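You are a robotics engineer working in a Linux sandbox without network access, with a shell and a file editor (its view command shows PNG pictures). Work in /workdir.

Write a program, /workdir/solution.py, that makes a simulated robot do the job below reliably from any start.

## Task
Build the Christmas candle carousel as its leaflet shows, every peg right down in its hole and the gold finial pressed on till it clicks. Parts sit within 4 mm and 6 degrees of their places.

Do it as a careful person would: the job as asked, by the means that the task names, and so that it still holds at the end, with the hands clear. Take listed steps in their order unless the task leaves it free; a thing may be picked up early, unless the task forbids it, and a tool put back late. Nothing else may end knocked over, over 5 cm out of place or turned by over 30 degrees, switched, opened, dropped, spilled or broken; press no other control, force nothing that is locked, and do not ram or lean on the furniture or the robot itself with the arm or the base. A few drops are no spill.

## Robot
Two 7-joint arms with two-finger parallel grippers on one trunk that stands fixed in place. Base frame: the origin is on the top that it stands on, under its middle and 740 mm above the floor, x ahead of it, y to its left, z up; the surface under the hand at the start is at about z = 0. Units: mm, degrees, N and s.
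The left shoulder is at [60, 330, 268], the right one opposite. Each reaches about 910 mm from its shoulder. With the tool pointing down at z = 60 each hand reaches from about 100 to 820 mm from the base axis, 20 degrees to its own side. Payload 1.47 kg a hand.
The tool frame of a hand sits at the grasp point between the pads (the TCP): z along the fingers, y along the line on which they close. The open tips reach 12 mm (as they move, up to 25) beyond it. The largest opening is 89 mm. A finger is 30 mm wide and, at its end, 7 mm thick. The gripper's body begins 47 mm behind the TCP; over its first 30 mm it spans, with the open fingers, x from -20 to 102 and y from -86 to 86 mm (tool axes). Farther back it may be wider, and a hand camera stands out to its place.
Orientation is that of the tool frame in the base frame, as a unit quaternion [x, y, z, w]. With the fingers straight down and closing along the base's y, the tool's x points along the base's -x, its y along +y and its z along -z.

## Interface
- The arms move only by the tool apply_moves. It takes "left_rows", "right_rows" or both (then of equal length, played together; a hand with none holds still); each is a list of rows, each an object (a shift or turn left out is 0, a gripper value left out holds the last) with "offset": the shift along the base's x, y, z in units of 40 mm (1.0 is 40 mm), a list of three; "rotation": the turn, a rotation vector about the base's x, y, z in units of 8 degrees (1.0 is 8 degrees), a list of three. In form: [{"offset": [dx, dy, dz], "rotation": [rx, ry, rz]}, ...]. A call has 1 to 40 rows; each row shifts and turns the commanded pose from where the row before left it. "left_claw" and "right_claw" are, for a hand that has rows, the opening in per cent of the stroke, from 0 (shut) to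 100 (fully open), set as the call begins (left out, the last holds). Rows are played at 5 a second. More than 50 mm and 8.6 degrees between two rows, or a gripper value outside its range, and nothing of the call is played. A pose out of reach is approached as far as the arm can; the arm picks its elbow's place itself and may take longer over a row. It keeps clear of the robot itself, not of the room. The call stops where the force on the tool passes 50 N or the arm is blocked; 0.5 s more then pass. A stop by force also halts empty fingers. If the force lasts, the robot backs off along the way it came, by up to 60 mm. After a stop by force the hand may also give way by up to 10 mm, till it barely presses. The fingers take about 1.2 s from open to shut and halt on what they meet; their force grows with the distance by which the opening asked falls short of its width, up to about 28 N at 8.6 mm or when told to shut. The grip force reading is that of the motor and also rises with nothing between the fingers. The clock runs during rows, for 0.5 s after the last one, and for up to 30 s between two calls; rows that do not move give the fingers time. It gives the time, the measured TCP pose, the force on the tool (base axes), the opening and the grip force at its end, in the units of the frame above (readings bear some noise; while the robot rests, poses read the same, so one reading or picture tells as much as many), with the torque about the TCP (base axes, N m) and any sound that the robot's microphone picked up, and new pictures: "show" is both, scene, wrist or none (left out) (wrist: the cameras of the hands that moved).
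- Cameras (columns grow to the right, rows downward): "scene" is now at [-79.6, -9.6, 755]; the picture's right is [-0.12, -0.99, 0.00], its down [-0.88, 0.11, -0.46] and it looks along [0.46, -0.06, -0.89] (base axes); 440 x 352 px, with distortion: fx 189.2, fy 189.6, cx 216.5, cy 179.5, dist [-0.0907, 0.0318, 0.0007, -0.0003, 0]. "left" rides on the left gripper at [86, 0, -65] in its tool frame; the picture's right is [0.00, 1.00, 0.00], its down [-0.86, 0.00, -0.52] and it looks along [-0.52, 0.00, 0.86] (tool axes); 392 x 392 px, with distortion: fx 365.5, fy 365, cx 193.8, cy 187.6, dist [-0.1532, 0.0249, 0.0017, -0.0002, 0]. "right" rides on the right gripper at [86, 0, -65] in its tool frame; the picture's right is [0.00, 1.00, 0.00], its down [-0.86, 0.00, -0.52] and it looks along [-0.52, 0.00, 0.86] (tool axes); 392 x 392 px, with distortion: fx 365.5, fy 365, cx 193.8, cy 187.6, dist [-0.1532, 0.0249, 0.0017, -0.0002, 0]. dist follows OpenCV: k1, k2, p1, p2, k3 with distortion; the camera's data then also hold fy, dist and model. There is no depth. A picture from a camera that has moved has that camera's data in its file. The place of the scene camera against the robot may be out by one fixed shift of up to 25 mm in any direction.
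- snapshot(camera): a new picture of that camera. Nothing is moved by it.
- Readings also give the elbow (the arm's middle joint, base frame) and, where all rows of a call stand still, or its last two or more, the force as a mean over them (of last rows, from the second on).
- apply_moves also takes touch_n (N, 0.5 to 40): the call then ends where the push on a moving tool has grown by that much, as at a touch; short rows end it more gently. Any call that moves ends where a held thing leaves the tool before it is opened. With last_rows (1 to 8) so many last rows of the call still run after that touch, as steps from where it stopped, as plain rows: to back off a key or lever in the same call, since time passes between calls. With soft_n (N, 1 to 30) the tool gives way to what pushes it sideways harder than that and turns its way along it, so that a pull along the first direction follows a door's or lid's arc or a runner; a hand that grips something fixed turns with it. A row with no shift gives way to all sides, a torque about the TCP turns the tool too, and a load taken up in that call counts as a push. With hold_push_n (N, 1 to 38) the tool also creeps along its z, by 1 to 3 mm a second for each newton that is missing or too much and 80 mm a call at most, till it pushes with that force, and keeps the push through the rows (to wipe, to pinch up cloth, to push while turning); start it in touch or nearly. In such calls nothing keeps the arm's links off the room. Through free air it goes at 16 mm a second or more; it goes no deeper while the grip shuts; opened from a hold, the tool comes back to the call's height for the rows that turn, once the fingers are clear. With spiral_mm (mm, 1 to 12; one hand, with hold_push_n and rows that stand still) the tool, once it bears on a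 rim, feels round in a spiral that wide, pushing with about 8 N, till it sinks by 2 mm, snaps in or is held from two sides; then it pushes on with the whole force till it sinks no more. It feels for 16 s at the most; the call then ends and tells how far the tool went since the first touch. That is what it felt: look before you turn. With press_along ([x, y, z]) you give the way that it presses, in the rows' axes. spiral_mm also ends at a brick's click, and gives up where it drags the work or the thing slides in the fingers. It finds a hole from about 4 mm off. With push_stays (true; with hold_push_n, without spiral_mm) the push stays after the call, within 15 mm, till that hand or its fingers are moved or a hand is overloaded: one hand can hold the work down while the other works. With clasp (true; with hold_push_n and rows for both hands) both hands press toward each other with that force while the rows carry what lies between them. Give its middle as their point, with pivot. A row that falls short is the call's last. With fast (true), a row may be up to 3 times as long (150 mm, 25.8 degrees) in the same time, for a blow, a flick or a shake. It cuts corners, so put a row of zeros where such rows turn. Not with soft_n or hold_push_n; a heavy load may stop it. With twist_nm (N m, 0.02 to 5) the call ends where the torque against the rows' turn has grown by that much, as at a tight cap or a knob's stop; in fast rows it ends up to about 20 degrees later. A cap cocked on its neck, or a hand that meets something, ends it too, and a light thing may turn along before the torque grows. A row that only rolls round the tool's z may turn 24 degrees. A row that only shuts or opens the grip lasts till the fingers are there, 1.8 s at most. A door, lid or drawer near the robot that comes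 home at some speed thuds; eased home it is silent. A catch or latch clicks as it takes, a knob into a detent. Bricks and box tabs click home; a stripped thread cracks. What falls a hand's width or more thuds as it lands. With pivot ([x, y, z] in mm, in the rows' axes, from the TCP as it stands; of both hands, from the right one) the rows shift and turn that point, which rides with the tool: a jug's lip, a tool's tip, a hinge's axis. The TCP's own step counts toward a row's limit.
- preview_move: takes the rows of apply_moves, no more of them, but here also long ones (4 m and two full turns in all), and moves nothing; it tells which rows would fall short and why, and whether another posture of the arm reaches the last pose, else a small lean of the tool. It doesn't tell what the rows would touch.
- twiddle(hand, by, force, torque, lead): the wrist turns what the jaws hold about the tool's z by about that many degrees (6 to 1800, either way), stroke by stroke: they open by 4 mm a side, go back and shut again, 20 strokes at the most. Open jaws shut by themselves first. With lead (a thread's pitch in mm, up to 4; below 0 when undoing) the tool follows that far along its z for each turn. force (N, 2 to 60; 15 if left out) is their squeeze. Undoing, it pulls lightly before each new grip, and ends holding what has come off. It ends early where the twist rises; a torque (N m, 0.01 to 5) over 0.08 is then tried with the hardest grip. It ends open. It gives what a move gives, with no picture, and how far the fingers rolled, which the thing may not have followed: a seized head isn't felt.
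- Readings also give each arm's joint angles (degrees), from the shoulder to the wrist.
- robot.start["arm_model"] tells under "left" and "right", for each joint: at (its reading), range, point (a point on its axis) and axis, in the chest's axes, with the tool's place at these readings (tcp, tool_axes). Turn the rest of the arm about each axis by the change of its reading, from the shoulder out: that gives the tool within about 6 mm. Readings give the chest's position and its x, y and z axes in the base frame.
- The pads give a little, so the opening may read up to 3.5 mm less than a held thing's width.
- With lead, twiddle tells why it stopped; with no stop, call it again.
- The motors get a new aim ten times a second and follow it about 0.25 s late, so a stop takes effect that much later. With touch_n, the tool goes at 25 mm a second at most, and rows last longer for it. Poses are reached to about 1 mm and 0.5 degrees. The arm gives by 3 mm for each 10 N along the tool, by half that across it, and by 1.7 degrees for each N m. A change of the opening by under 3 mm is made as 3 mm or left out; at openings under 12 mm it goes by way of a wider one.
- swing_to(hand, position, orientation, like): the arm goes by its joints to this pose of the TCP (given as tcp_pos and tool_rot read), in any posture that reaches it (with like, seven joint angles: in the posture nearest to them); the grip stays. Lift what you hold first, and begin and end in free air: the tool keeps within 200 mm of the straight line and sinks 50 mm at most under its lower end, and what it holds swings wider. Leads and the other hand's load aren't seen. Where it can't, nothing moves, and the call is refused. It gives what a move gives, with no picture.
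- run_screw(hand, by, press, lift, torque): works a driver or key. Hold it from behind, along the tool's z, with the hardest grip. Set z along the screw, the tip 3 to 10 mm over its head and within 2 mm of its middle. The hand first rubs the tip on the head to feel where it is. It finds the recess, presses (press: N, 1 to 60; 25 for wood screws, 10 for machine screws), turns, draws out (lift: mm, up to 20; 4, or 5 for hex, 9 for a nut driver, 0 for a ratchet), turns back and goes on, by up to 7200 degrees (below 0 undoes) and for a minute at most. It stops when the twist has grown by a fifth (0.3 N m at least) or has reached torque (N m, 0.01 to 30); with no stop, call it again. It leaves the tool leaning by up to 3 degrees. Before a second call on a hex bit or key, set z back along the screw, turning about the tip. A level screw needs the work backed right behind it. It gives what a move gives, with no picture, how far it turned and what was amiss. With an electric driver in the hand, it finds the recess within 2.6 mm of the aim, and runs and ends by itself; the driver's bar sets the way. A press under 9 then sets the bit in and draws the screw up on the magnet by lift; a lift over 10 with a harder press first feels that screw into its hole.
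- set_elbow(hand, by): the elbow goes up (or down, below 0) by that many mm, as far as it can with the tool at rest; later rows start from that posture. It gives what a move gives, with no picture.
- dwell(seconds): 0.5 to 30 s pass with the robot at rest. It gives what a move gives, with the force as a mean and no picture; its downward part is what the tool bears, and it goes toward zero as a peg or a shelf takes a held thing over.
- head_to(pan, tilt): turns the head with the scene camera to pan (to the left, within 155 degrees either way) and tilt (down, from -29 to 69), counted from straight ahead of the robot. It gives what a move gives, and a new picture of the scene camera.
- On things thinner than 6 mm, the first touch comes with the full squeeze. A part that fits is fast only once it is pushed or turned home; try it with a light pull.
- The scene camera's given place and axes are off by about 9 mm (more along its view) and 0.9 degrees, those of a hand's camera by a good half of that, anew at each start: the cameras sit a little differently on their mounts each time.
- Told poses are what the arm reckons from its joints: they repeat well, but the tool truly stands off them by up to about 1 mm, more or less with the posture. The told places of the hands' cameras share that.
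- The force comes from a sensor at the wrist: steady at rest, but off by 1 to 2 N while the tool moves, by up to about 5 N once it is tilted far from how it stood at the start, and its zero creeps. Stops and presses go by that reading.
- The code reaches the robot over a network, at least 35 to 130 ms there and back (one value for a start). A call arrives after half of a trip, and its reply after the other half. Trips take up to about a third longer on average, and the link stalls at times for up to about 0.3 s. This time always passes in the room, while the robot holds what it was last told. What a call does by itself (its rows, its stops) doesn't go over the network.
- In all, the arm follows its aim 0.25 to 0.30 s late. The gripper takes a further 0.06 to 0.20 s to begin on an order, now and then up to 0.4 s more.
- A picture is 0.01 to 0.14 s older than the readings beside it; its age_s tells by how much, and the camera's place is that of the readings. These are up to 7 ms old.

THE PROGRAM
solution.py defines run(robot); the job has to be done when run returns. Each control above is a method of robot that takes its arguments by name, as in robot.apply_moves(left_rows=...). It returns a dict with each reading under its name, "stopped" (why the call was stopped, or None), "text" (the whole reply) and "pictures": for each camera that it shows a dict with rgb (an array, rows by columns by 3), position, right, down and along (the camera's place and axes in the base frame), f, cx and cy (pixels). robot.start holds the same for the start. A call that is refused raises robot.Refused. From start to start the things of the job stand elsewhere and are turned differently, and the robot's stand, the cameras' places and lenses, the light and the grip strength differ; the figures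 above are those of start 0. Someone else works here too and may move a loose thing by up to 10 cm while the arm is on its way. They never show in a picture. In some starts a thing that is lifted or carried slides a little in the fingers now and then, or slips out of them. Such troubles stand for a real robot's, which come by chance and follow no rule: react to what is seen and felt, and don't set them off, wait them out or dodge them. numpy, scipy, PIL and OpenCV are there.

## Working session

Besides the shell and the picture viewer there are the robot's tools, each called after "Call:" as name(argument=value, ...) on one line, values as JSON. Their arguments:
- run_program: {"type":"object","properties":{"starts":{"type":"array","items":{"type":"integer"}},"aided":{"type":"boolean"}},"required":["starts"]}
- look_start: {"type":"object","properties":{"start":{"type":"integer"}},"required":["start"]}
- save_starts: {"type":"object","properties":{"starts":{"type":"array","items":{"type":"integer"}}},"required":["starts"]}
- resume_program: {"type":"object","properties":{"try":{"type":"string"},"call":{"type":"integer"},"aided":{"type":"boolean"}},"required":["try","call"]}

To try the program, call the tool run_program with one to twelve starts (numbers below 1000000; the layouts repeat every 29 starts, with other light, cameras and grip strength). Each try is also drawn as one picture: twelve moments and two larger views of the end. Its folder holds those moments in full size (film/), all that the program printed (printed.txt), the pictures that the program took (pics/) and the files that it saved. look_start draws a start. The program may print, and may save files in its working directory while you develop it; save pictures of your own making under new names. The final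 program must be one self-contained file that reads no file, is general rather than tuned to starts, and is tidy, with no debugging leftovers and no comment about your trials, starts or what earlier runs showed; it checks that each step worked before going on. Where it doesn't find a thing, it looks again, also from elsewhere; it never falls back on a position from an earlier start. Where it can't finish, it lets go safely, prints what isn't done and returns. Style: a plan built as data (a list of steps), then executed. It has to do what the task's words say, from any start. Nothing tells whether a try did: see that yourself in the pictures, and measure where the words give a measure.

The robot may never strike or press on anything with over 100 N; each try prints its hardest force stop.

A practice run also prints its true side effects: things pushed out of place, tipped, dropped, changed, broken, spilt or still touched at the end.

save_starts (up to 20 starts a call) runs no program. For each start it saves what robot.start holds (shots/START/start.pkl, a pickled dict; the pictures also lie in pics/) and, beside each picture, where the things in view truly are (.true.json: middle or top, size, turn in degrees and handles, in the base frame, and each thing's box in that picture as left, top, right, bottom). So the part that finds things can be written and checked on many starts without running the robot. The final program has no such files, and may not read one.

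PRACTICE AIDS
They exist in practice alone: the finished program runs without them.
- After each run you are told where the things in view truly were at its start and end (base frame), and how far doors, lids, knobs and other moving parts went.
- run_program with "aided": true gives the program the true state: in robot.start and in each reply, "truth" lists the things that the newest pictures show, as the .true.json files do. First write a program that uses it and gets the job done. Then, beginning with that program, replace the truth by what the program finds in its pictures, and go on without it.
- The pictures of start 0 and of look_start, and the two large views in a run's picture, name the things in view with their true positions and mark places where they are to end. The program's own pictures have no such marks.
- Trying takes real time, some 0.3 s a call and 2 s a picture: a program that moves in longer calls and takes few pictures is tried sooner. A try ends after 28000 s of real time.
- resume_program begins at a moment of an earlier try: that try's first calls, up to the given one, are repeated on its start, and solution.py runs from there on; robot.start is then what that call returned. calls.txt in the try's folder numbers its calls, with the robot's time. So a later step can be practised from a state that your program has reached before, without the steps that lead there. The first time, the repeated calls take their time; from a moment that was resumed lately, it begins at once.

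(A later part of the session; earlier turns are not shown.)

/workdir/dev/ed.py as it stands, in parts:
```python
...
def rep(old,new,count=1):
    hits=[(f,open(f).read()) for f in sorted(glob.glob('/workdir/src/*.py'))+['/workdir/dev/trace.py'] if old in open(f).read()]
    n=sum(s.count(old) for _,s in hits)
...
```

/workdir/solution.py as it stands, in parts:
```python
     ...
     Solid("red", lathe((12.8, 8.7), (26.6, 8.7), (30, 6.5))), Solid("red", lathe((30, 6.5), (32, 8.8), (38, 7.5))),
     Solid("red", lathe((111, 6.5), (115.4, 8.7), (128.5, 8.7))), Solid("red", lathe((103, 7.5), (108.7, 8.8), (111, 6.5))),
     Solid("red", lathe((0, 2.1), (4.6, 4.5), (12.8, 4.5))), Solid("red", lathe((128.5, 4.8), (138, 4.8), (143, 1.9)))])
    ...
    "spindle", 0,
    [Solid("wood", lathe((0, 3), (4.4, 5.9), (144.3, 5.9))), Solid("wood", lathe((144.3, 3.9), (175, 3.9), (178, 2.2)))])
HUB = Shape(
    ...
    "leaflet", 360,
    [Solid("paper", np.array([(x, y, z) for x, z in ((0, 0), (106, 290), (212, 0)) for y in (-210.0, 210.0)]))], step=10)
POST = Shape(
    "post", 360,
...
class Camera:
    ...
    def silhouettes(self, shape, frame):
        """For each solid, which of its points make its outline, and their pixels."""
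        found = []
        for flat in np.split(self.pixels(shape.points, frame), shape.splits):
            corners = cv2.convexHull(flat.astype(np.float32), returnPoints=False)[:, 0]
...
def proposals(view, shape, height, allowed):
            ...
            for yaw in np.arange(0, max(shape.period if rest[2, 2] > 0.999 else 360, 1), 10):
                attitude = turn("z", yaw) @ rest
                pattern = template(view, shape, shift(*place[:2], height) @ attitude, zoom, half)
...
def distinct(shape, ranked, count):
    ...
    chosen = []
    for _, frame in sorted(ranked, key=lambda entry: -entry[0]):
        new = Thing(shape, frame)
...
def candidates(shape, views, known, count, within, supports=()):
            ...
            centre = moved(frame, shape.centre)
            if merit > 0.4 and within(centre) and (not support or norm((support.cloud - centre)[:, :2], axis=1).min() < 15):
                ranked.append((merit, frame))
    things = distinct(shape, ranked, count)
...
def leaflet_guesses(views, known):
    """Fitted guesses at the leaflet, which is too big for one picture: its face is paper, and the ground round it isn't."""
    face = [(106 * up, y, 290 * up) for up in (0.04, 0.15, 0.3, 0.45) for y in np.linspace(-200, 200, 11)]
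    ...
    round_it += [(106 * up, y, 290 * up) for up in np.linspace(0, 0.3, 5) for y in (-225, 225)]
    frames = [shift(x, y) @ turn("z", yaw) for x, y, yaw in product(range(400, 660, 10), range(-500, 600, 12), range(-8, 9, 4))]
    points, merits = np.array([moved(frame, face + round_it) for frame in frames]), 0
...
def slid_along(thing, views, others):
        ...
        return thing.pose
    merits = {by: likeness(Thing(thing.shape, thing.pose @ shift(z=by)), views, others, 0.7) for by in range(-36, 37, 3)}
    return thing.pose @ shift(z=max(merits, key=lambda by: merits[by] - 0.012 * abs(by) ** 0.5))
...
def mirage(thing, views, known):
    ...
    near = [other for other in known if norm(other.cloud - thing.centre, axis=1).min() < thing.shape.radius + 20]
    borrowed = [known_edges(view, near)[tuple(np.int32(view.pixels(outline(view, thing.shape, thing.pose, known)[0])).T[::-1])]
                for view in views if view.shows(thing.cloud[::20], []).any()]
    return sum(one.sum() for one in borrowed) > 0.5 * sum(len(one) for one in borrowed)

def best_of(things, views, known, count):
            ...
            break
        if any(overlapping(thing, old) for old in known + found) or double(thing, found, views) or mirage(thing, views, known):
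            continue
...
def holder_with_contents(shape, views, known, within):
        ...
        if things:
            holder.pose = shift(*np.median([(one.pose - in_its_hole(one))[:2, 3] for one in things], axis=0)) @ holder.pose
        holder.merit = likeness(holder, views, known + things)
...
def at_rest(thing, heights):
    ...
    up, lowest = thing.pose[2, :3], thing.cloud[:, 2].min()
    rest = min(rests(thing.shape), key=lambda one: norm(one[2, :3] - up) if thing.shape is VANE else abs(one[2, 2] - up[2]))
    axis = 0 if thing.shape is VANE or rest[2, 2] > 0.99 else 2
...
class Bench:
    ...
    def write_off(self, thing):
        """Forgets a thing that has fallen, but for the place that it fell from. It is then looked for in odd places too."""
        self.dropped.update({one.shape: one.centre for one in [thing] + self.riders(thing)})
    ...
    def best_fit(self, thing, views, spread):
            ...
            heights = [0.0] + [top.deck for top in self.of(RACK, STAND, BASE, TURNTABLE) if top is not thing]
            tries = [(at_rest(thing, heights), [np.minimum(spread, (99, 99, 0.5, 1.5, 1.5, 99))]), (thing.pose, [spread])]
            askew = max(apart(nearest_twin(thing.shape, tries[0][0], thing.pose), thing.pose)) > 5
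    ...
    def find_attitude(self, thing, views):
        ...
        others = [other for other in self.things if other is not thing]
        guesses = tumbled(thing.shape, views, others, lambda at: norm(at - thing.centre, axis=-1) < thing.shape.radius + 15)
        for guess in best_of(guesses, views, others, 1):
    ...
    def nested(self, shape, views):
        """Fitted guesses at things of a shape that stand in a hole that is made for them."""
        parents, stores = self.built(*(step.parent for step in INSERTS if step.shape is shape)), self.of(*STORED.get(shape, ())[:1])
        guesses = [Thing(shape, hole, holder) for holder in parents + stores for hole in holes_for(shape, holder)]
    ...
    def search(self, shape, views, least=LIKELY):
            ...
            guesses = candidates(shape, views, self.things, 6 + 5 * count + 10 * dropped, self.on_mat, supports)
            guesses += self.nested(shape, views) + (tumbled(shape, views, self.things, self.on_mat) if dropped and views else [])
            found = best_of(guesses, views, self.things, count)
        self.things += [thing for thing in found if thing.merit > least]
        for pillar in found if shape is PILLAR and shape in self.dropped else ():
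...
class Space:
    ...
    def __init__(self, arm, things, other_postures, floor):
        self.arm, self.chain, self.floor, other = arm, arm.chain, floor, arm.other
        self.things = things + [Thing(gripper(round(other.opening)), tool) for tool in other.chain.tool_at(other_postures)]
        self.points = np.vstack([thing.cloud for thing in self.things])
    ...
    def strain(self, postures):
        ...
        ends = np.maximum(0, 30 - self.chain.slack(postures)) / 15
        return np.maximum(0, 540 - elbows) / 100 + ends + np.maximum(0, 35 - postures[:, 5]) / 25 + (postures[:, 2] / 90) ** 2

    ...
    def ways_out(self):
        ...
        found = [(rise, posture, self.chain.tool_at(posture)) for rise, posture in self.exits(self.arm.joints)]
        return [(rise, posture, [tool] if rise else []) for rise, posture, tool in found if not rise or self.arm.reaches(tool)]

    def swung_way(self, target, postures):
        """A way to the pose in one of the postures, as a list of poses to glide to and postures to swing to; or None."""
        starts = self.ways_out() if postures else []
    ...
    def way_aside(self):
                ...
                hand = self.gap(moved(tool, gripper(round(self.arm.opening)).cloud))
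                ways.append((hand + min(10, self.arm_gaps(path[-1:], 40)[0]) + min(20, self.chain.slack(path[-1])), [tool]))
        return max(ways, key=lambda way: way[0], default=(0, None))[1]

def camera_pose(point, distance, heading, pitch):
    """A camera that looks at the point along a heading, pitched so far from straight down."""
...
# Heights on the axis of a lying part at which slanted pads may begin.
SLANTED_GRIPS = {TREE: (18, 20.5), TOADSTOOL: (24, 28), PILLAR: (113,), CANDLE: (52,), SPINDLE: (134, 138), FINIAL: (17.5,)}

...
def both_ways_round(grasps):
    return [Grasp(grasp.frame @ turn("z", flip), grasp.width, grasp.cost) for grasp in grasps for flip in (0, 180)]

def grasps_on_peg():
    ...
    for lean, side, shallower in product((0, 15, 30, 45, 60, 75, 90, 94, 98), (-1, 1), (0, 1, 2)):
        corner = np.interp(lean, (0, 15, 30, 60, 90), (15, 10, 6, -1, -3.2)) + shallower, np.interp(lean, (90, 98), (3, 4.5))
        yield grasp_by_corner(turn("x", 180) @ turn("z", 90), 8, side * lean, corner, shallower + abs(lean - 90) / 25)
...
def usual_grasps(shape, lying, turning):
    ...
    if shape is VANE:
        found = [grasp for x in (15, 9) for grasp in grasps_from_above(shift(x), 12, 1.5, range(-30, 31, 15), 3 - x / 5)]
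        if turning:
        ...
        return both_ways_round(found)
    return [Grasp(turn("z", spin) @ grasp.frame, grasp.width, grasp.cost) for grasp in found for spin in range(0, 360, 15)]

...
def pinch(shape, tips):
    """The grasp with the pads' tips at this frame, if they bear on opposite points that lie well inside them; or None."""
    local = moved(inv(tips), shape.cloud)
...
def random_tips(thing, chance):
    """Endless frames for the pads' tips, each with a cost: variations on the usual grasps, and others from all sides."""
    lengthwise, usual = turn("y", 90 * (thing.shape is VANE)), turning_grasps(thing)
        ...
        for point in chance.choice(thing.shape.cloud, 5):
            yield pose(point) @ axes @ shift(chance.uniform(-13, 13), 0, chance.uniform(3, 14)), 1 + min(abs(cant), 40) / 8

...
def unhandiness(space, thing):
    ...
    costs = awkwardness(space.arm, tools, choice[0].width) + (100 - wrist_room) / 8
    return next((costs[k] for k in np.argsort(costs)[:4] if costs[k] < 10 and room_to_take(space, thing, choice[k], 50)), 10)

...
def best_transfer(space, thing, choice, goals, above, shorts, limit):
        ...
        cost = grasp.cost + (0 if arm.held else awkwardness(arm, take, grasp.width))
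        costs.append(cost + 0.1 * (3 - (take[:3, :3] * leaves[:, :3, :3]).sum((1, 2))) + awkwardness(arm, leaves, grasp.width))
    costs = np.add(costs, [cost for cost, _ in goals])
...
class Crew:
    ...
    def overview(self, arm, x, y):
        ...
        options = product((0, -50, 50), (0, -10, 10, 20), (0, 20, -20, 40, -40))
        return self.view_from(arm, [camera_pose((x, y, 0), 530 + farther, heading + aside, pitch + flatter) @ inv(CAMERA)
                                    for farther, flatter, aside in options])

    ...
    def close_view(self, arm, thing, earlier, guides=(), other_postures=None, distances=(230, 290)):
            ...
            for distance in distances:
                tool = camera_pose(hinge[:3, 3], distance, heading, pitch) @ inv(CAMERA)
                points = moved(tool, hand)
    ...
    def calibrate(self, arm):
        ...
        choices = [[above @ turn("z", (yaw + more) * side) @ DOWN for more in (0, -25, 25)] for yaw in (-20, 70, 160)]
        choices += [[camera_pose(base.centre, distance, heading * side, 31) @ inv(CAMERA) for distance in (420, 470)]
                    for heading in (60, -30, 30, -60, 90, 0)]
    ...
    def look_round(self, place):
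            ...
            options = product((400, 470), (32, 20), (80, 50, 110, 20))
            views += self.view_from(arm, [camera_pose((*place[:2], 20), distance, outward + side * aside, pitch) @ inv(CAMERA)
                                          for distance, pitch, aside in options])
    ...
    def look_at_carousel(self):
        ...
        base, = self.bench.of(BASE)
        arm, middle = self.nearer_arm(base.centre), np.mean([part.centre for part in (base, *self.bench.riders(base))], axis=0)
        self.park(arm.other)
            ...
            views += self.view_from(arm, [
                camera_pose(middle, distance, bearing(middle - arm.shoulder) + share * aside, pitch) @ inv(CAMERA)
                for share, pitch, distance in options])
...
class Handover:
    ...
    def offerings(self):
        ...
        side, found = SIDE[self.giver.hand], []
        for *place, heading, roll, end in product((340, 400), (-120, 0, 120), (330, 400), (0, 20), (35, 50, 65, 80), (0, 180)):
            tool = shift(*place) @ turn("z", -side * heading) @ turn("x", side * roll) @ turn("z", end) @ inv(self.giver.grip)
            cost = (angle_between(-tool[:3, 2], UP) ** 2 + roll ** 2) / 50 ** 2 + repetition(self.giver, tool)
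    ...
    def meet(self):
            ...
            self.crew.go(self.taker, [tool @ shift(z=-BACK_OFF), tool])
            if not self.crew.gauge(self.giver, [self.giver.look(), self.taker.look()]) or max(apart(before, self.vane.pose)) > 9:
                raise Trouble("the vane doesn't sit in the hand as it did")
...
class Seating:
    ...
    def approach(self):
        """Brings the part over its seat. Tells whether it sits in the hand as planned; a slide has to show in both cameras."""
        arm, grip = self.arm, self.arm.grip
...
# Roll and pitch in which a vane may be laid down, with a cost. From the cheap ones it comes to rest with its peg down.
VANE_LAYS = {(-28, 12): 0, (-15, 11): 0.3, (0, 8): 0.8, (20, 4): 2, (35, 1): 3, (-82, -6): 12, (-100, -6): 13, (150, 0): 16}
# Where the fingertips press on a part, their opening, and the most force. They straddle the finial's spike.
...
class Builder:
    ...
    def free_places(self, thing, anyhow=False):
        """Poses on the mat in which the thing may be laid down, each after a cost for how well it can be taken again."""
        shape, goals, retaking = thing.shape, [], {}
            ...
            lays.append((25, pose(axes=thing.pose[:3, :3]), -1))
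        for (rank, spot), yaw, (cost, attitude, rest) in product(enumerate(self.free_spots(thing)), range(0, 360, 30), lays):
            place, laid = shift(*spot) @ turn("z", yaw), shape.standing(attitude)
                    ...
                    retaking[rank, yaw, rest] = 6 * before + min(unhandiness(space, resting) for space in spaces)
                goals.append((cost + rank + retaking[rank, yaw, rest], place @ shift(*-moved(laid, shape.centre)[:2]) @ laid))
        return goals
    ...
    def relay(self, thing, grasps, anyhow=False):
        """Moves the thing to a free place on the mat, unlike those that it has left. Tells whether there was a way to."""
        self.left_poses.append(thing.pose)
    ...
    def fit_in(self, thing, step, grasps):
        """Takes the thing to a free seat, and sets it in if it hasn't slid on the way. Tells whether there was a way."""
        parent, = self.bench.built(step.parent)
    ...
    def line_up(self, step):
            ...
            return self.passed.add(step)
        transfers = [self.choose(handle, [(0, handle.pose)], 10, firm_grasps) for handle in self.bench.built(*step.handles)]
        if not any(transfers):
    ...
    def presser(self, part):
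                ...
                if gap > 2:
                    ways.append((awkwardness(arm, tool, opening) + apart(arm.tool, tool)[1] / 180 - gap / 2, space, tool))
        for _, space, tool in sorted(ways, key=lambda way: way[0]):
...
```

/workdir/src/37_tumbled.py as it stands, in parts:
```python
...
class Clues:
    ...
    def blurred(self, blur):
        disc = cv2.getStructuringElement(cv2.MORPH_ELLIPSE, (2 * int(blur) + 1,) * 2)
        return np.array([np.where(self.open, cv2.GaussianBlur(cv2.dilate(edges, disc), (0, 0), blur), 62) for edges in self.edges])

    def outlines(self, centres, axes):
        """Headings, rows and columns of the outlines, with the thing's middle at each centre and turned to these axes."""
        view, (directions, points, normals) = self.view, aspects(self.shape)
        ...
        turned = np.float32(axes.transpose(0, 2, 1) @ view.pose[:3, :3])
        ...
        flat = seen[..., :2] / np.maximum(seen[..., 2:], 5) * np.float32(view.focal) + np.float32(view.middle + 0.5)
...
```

```bash
cd /workdir && cp solution.py tmp/before.py && cat > tmp/p23.py <<'E'
import sys; sys.path.insert(0,'/workdir/dev')
from ed import *
def brk(a,b,extra=0):
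    """break the line between a and b, aligning with the innermost open bracket"""
    for f in sorted(glob.glob('/workdir/src/*.py')):
        s=open(f).read()
        if a+' '+b in s:
            assert s.count(a+' '+b)==1,a
            i=s.index(a+' '+b)+len(a); l0=s.rfind('\n',0,i)+1; st=[]
            for k,c in enumerate(s[l0:i]):
                if c in '([{': st.append(k)
                elif c in ')]}' and st: st.pop()
            col=st[-1]+1 if st else len(s[l0:i])-len(s[l0:i].lstrip())
            open(f,'w').write(s[:i]+'\n'+' '*(col+extra)+s[i+1:]); return
    raise Exception(a)
brk('(128.5, 8.7))),','Solid("red", lathe((103')
brk('(144.3, 5.9))),','Solid')
rep('for y in (-210.0, 210.0)]))], step=10)','for y in (-210.0, 210.0)]))],\n    step=10)')
rep('''            if merit > 0.4 and within(centre) and (not support or norm((support.cloud - centre)[:, :2], axis=1).min() < 15):
                ranked.append((merit, frame))''','''            if merit > 0.4 and within(centre):
                if not support or norm((support.cloud - centre)[:, :2], axis=1).min() < 15:
                    ranked.append((merit, frame))''')
rep("too big for one picture: its face is paper, and the ground round it isn't.","too big for one picture: its face is paper, and its surround isn't.")
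brk('turn("z", yaw)','for x, y, yaw in product(range(400')
brk('views, others, 0.7)','for by in range(-36')
rep('''    borrowed = [known_edges(view, near)[tuple(np.int32(view.pixels(outline(view, thing.shape, thing.pose, known)[0])).T[::-1])]
                for view in views if view.shows(thing.cloud[::20], []).any()]
''','''    borrowed = []
    for view in views:
        if view.shows(thing.cloud[::20], []).any():
            columns, rows = np.int32(view.pixels(outline(view, thing.shape, thing.pose, known)[0])).T
            borrowed.append(known_edges(view, near)[rows, columns])
''')
rep('''        if any(overlapping(thing, old) for old in known + found) or double(thing, found, views) or mirage(thing, views, known):''','''        crowded = any(overlapping(thing, old) for old in known + found)
        if crowded or double(thing, found, views) or mirage(thing, views, known):''')
rep('''            holder.pose = shift(*np.median([(one.pose - in_its_hole(one))[:2, 3] for one in things], axis=0)) @ holder.pose''','''            offsets = [(one.pose - in_its_hole(one))[:2, 3] for one in things]
            holder.pose = shift(*np.median(offsets, axis=0)) @ holder.pose''')
brk('blur), 62)','for edges in self.edges')
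rep("with the thing's middle at each centre and turned to these axes.","with the thing at each centre and turned to these axes.")
rep('''        seen, facing = points[nearest] @ turned + np.float32(moved(inv(view.pose), centres))[:, None], normals[nearest] @ turned''','''        seen = points[nearest] @ turned + np.float32(moved(inv(view.pose), centres))[:, None]
        facing = normals[nearest] @ turned''')
rep('''    return lowest > -6 and (lowest < 8 or cKDTree(np.vstack([one.cloud for one in known])).query(thing.cloud)[0].min() < 10)''','''    if lowest < 8:
        return lowest > -6
    return cKDTree(np.vstack([one.cloud for one in known])).query(thing.cloud)[0].min() < 10''')
rep('''for one in clues], axis=0) + np.minimum(0, lowest + blur) / 100''','''for one in clues], axis=0)
        merits = merits + np.minimum(0, lowest + blur) / 100''')
brk('shift(*-shape.centre))','for one in things[:4]')
brk('min(rests(thing.shape),','key=lambda')
rep("Forgets a thing that has fallen, but for the place that it fell from. It is then looked for in odd places too.","Forgets a fallen thing, but for the place that it fell from. It is then looked for in odd places too.")
brk('(99, 99, 0.5, 1.5, 1.5, 99))]),','(thing.pose')
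brk('tumbled(thing.shape, views, others,','lambda')
rep('''        parents, stores = self.built(*(step.parent for step in INSERTS if step.shape is shape)), self.of(*STORED.get(shape, ())[:1])''','''        parents = self.built(*(step.parent for step in INSERTS if step.shape is shape))
        stores = self.of(*STORED.get(shape, ())[:1])''')
rep('''            guesses += self.nested(shape, views) + (tumbled(shape, views, self.things, self.on_mat) if dropped and views else [])''','''            guesses += self.nested(shape, views)
            if dropped and views:
                guesses += tumbled(shape, views, self.things, self.on_mat)''')
brk('round(other.opening)), tool)','for tool in other.chain')
rep('''        return np.maximum(0, 540 - elbows) / 100 + ends + np.maximum(0, 35 - postures[:, 5]) / 25 + (postures[:, 2] / 90) ** 2''','''        wrists = np.maximum(0, 35 - postures[:, 5]) / 25
        return np.maximum(0, 540 - elbows) / 100 + ends + wrists + (postures[:, 2] / 90) ** 2''')
brk('[tool] if rise else [])','for rise, posture, tool in found')
rep("A way to the pose in one of the postures, as a list of poses to glide to and postures to swing to; or None.","A way to the pose in one of the postures, as poses to glide to and postures to swing to; or None.")
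rep('''                ways.append((hand + min(10, self.arm_gaps(path[-1:], 40)[0]) + min(20, self.chain.slack(path[-1])), [tool]))''','''                links = min(10, self.arm_gaps(path[-1:], 40)[0])
                ways.append((hand + links + min(20, self.chain.slack(path[-1])), [tool]))''')
brk('SPINDLE: (134, 138),','FINIAL')
rep('''        corner = np.interp(lean, (0, 15, 30, 60, 90), (15, 10, 6, -1, -3.2)) + shallower, np.interp(lean, (90, 98), (3, 4.5))''','''        corner = (np.interp(lean, (0, 15, 30, 60, 90), (15, 10, 6, -1, -3.2)) + shallower,
                  np.interp(lean, (90, 98), (3, 4.5)))''')
brk('[grasp for x in (15, 9)','for grasp in')
brk('grasp.width, grasp.cost)','for grasp in found for spin')
rep("The grasp with the pads' tips at this frame, if they bear on opposite points that lie well inside them; or None.","The grasp with the pads' tips at this frame, if they bear on opposite points well inside them; or None.")
rep("each with a cost: variations on the usual grasps, and others from all sides.","each with a cost: variations on the usual grasps, and any others.")
rep('''            yield pose(point) @ axes @ shift(chance.uniform(-13, 13), 0, chance.uniform(3, 14)), 1 + min(abs(cant), 40) / 8''','''            tips = pose(point) @ axes @ shift(chance.uniform(-13, 13), 0, chance.uniform(3, 14))
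            yield tips, 1 + min(abs(cant), 40) / 8''')
rep('''    found = []
    for tips, cost in takewhile(lambda _: len(found) < 4000, islice(random_tips(thing, np.random.default_rng()), 250000)):''','''    found, tries = [], islice(random_tips(thing, np.random.default_rng()), 250000)
    for tips, cost in takewhile(lambda _: len(found) < 4000, tries):''')
rep('''    return next((costs[k] for k in np.argsort(costs)[:4] if costs[k] < 10 and room_to_take(space, thing, choice[k], 50)), 10)''','''    handiest = [k for k in np.argsort(costs)[:4] if costs[k] < 10]
    return next((costs[k] for k in handiest if room_to_take(space, thing, choice[k], 50)), 10)''')
rep('''        costs.append(cost + 0.1 * (3 - (take[:3, :3] * leaves[:, :3, :3]).sum((1, 2))) + awkwardness(arm, leaves, grasp.width))''','''        turning = 3 - (take[:3, :3] * leaves[:, :3, :3]).sum((1, 2))
        costs.append(cost + 0.1 * turning + awkwardness(arm, leaves, grasp.width))''')
rep('''        return self.view_from(arm, [camera_pose((x, y, 0), 530 + farther, heading + aside, pitch + flatter) @ inv(CAMERA)
                                    for farther, flatter, aside in options])''','''        return self.view_from(arm, [looking_at((x, y, 0), 530 + farther, heading + aside, pitch + flatter)
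                                    for farther, flatter, aside in options])''')
rep('camera_pose((*place[:2], 20), distance, outward + side * aside, pitch) @ inv(CAMERA)','looking_at((*place[:2], 20), distance, outward + side * aside, pitch)')
rep('camera_pose(hinge[:3, 3], distance, heading, pitch) @ inv(CAMERA)','looking_at(hinge[:3, 3], distance, heading, pitch)')
rep('camera_pose(base.centre, distance, heading * side, 31) @ inv(CAMERA)','looking_at(base.centre, distance, heading * side, 31)')
rep('camera_pose(middle, distance, bearing(middle - arm.shoulder) + share * aside, pitch) @ inv(CAMERA)','looking_at(middle, distance, bearing(middle - arm.shoulder) + share * aside, pitch)')
between('def camera_pose(',None,'''def looking_at(point, distance, heading, pitch):
    """The tool pose whose camera looks at the point along a heading, pitched so far from straight down."""
    camera = shift(*point) @ turn("z", heading) @ turn("y", -pitch) @ DOWN @ turn("z", 90) @ shift(z=-distance)
    return camera @ inv(CAMERA)
''')
rep('''        arm, middle = self.nearer_arm(base.centre), np.mean([part.centre for part in (base, *self.bench.riders(base))], axis=0)''','''        arm = self.nearer_arm(base.centre)
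        middle = np.mean([part.centre for part in (base, *self.bench.riders(base))], axis=0)''')
rep('''        for *place, heading, roll, end in product((340, 400), (-120, 0, 120), (330, 400), (0, 20), (35, 50, 65, 80), (0, 180)):
            tool = shift(*place) @ turn("z", -side * heading) @ turn("x", side * roll) @ turn("z", end) @ inv(self.giver.grip)''','''        places = product((340, 400), (-120, 0, 120), (330, 400))
        for place, heading, roll, end in product(places, (0, 20), (35, 50, 65, 80), (0, 180)):
            offered = shift(*place) @ turn("z", -side * heading) @ turn("x", side * roll) @ turn("z", end)
            tool = offered @ inv(self.giver.grip)''')
rep('''            if not self.crew.gauge(self.giver, [self.giver.look(), self.taker.look()]) or max(apart(before, self.vane.pose)) > 9:''','''            seen = self.crew.gauge(self.giver, [self.giver.look(), self.taker.look()])
            if not seen or max(apart(before, self.vane.pose)) > 9:''')
rep('''Tells whether it sits in the hand as planned; a slide has to show in both cameras."""''','''Tells whether it still sits in the hand as was planned.

        A slide counts only once the other hand's camera has borne it out.
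        """''')
brk('(35, 1): 3,','(-82')
rep("each after a cost for how well it can be taken again.","each after a cost for taking it again.")
rep('''        for (rank, spot), yaw, (cost, attitude, rest) in product(enumerate(self.free_spots(thing)), range(0, 360, 30), lays):''','''        spots = enumerate(self.free_spots(thing))
        for (rank, spot), yaw, (cost, attitude, rest) in product(spots, range(0, 360, 30), lays):''')
rep('''                goals.append((cost + rank + retaking[rank, yaw, rest], place @ shift(*-moved(laid, shape.centre)[:2]) @ laid))''','''                goal = place @ shift(*-moved(laid, shape.centre)[:2]) @ laid
                goals.append((cost + rank + retaking[rank, yaw, rest], goal))''')
rep("Moves the thing to a free place on the mat, unlike those that it has left. Tells whether there was a way to.","Moves the thing to a free place on the mat, unlike those left before. Tells whether there was a way to.")
rep("Takes the thing to a free seat, and sets it in if it hasn't slid on the way. Tells whether there was a way.","Takes the thing to a free seat, and sets it in unless it has slid. Tells whether there was a way to.")
brk('10, firm_grasps)','for handle in')
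rep('''                    ways.append((awkwardness(arm, tool, opening) + apart(arm.tool, tool)[1] / 180 - gap / 2, space, tool))''','''                    cost = awkwardness(arm, tool, opening) + apart(arm.tool, tool)[1] / 180 - gap / 2
                    ways.append((cost, space, tool))''')
E
python3 tmp/p23.py && ./mk.sh && awk 'length>120' solution.py; python3 - <<'E'
import ast
def fs(p): return {f.name+str(len(f.args.args)):ast.dump(f) for f in ast.walk(ast.parse(open(p).read())) if isinstance(f,ast.FunctionDef)}
a,b=fs('/workdir/tmp/before.py'),fs('/workdir/solution.py'); print([k for k in b if a.get(k)!=b[k]])
E
grep -n camera_pose src/*.py; sed -n 64,102p src/37_tumbled.py
```

```text
2924 solution.py
        return np.round(np.arctan2(facing[..., 1], facing[..., 0]) * HEADINGS / 2 / np.pi).astype(int) % HEADINGS, row, column
['candidates6', 'leaflet_guesses2', 'mirage3', 'best_of4', 'holder_with_contents4', 'borne2', 'tumbled4', 'looking_at4', 'pinch2', 'random_tips2', 'makeshift_grasps1', 'unhandiness2', 'best_transfer7', 'outlines3', 'write_off2', 'nested3', 'search4', 'strain2', 'swung_way3', 'way_aside1', 'overview4', 'close_view7', 'calibrate2', 'look_round2', 'look_at_carousel1', 'offerings1', 'meet1', 'approach1', 'free_places3', 'relay4', 'fit_in4', 'presser2']
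    def merits(self, centres, axes, blur):
        """From 0 to 1, how well each of the outlines lies on the edges."""
        edges = self.blurred(blur)
        return in_batches(lambda *some: edges[self.outlines(*some)].mean(1) / 250, centres, axes)


def borne(thing, known):
    """Whether the thing is about in touch with the mat or with a known thing, and not sunk into the mat."""
    lowest = thing.cloud[:, 2].min()
    if lowest < 8:
        return lowest > -6
    return cKDTree(np.vstack([one.cloud for one in known])).query(thing.cloud)[0].min() < 10


def tumbled(shape, views, known, within):
    """Fitted guesses at things of a shape in any attitude: random poses are sifted and scattered ever finer."""
    chance, clues = np.random.default_rng(), [Clues(view, shape, known) for view in views]
    spots = np.vstack([one.spots(chance, 150000 // len(clues)) for one in clues])
    odds = in_batches(lambda some: np.prod([one.odds(some) for one in clues], axis=0) * within(some) + 1e-9, spots)
    axes = Rotation.random(60000, random_state=chance).as_matrix()
    centres = chance.choice(spots, len(axes), p=odds / odds.sum())
    centres -= np.einsum("nij,nj->ni", axes, chance.choice(shape.cloud, len(axes)) - shape.centre)
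    for blur in (7, 6, 5, 4, 3, 2.5, 2, 1.5, 1.2):
        lowest = centres[:, 2] + in_batches(lambda some: (some @ (shape.points - shape.centre).T).min(1), axes[:, 2])
        merits = np.mean([one.merits(centres, axes, blur) for one in clues], axis=0)
        merits = merits + np.minimum(0, lowest + blur) / 100
        order = np.argsort(-merits)[:6000]
        cells = np.c_[centres[order] / 15, axes[order, :, 2] * 2.5].round()
        best = order[np.sort(np.unique(cells, axis=0, return_index=True)[1])][:int(60 * blur)]
        ranked = [(merits[k], pose(centres[k], axes[k]) @ shift(*-shape.centre)) for k in best]
        parents = np.r_[best, chance.choice(best, 20000)]
        changes = chance.normal(size=(len(parents), 6)) * blur * (np.arange(len(parents)) >= len(best))[:, None]
        levers = np.sqrt(shape.cloud.var(0).sum() - shape.cloud.var(0))
        centres = centres[parents] + 0.8 * changes[:, :3]
        axes = axes[parents] @ Rotation.from_rotvec(changes[:, 3:] / levers).as_matrix()
    things = distinct(shape, ranked, 12)
    things += [Thing(shape, one.pose @ shift(*shape.centre) @ turn("x", 180) @ shift(*-shape.centre))
               for one in things[:4]]
    for thing, spread in product(things, ((2, 2, 2, 4, 4, 4), (1, 1, 1, 2, 2, 2))):
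```

```bash
cd /workdir && cat > tmp/p24.py <<'E'
import sys; sys.path.insert(0,'/workdir/dev')
from ed import *
rep('''        return np.round(np.arctan2(facing[..., 1], facing[..., 0]) * HEADINGS / 2 / np.pi).astype(int) % HEADINGS, row, column''','''        heading = np.round(np.arctan2(facing[..., 1], facing[..., 0]) * HEADINGS / 2 / np.pi).astype(int)
        return heading % HEADINGS, row, column''')
E
python3 tmp/p24.py; ./mk.sh dev/trace.py; cd dev; cat t36.py; (timeout 200 python3 t35.py 0 8 > /tmp/a.txt 2>&1 &); timeout 200 python3 t36.py 0 10 '025_*' 2>&1 | tail -5; timeout 100 python3 t42.py a 2>&1 | head -3; cat /tmp/a.txt | cut -c1-200
```

```text
3031 solution.py
# first survey, offline, with the present code
exec(open('/workdir/dev/common.py').read())
k,n=int(sys.argv[1]),int(sys.argv[2])
runs=sorted(os.path.basename(d) for p in sys.argv[3:] for d in glob.glob('/workdir/runs/'+p))
for name in runs[k::n]:
    R=Run(name); ns=[i for i,r in R.looks.items() if 'first_survey' in r['where'] and 'overview' in r['where']]
    views=[R.view(i) for i in ns]; old=mkbuilder(R.states[0]).bench
    b=Bench(); b.things=[t for t in old.things if t.shape is BASE]; t0=time.process_time()
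    b.review(views)
    bad=[(t.shape.name,round(t.merit,2),desc(t.pose)[:3].tolist()) for t in old.things if not any(norm(u.centre-t.centre)<6 for u in b.of(t.shape))]
    new=[(t.shape.name,round(t.merit,2),desc(t.pose)[:3].tolist()) for t in b.things if not any(norm(u.centre-t.centre)<6 for u in old.of(t.shape))]
    print(name,len(old.things),len(b.things),round(time.process_time()-t0),'lost',bad,'new',new,flush=True)
025_start100 24 24 64 lost [] new []
right 10.143396294051737 False False 10.956287804999999
left 11.005643928917324 True True 2.849312785000002
right 13.843396294051738 False True 4.7233956999999975
17_11 vane same 0.90 [264 479  18] t32
Traceback (most recent call last):
  File "/workdir/dev/t35.py", line 24, in <module>
    b.bench.dropped={S}; old=list(known); b.bench.search(S,vs); o=[t for t in b.bench.things if t not in old]
                                          ~~~~~~~~~~~~~~^^^^^^
  File "/workdir/src/40_bench.py", line 232, in search
    if pillar.lying and (pillar.centre - self.dropped[shape])[:2] @ pillar.pose[:2, 2] < 0:
                                         ~~~~~~~~~~~~^^^^^^^
TypeError: 'set' object is not subscriptable
```

```bash
cd /workdir && wc -l src/*.py solution.py && cat mk.sh && ls runs | tail -15
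```

```text
## Run 014
Press from above works (snap at 14-25 N); 'held thing left the tool' stop after it is benign. resume_program replay is slow (25 min) and NOT faithful (dev/mkres.py builds a resumed solution).
Once in ~130 insertions the scene jumped at first contact (crown: pillar out, candle thrown, base moved 4 mm) -> need audit + repair.
Controller refused ("would meet the robot's body") with my own-arm gaps at 18 (wrist balls) / 30 (hand).
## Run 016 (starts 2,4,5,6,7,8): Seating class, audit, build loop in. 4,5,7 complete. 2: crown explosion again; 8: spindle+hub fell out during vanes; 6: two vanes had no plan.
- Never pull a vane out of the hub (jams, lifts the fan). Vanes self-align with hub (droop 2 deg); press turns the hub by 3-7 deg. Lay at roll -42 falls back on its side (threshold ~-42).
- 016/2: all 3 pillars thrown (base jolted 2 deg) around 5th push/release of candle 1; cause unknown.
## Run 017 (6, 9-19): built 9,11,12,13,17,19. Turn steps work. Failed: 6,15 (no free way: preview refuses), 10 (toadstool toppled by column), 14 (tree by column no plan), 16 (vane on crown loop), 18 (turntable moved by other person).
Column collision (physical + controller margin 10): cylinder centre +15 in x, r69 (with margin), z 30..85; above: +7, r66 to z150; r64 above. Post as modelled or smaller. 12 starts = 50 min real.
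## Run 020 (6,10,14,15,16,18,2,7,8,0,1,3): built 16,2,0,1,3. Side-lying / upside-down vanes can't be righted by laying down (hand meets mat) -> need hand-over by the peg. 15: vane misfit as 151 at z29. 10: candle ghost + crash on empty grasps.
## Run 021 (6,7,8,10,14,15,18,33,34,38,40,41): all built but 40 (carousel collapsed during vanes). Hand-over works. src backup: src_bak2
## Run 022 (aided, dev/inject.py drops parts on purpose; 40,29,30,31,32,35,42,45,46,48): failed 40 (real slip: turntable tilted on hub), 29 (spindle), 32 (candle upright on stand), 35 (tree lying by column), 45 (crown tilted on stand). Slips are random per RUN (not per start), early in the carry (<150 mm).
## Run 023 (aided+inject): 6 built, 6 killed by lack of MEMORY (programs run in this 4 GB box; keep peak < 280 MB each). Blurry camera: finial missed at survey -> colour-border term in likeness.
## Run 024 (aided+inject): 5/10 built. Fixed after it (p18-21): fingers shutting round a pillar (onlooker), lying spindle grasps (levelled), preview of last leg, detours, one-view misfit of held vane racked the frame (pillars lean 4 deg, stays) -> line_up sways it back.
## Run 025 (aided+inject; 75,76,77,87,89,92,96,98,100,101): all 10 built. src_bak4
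   105 src/10_math.py
   280 src/20_shapes.py
    71 src/25_plan.py
   267 src/30_vision.py
   267 src/35_finding.py
   107 src/37_tumbled.py
   265 src/40_bench.py
   105 src/50_chain.py
   165 src/60_arm.py
   172 src/65_space.py
   257 src/70_grasps.py
   222 src/75_crew.py
    71 src/77_handover.py
   139 src/78_seating.py
   432 src/80_builder.py
  3031 solution.py
  5956 total
#!/bin/bash
# ./mk.sh [dev extras...]
cd /workdir; cat src/*.py "$@" > solution.py; python3 -m py_compile solution.py && wc -l solution.py
024_start66
024_start68
024_start71
024_start73
024_start74
025_start100
025_start101
025_start75
025_start76
025_start77
025_start87
025_start89
025_start92
025_start96
025_start98
```

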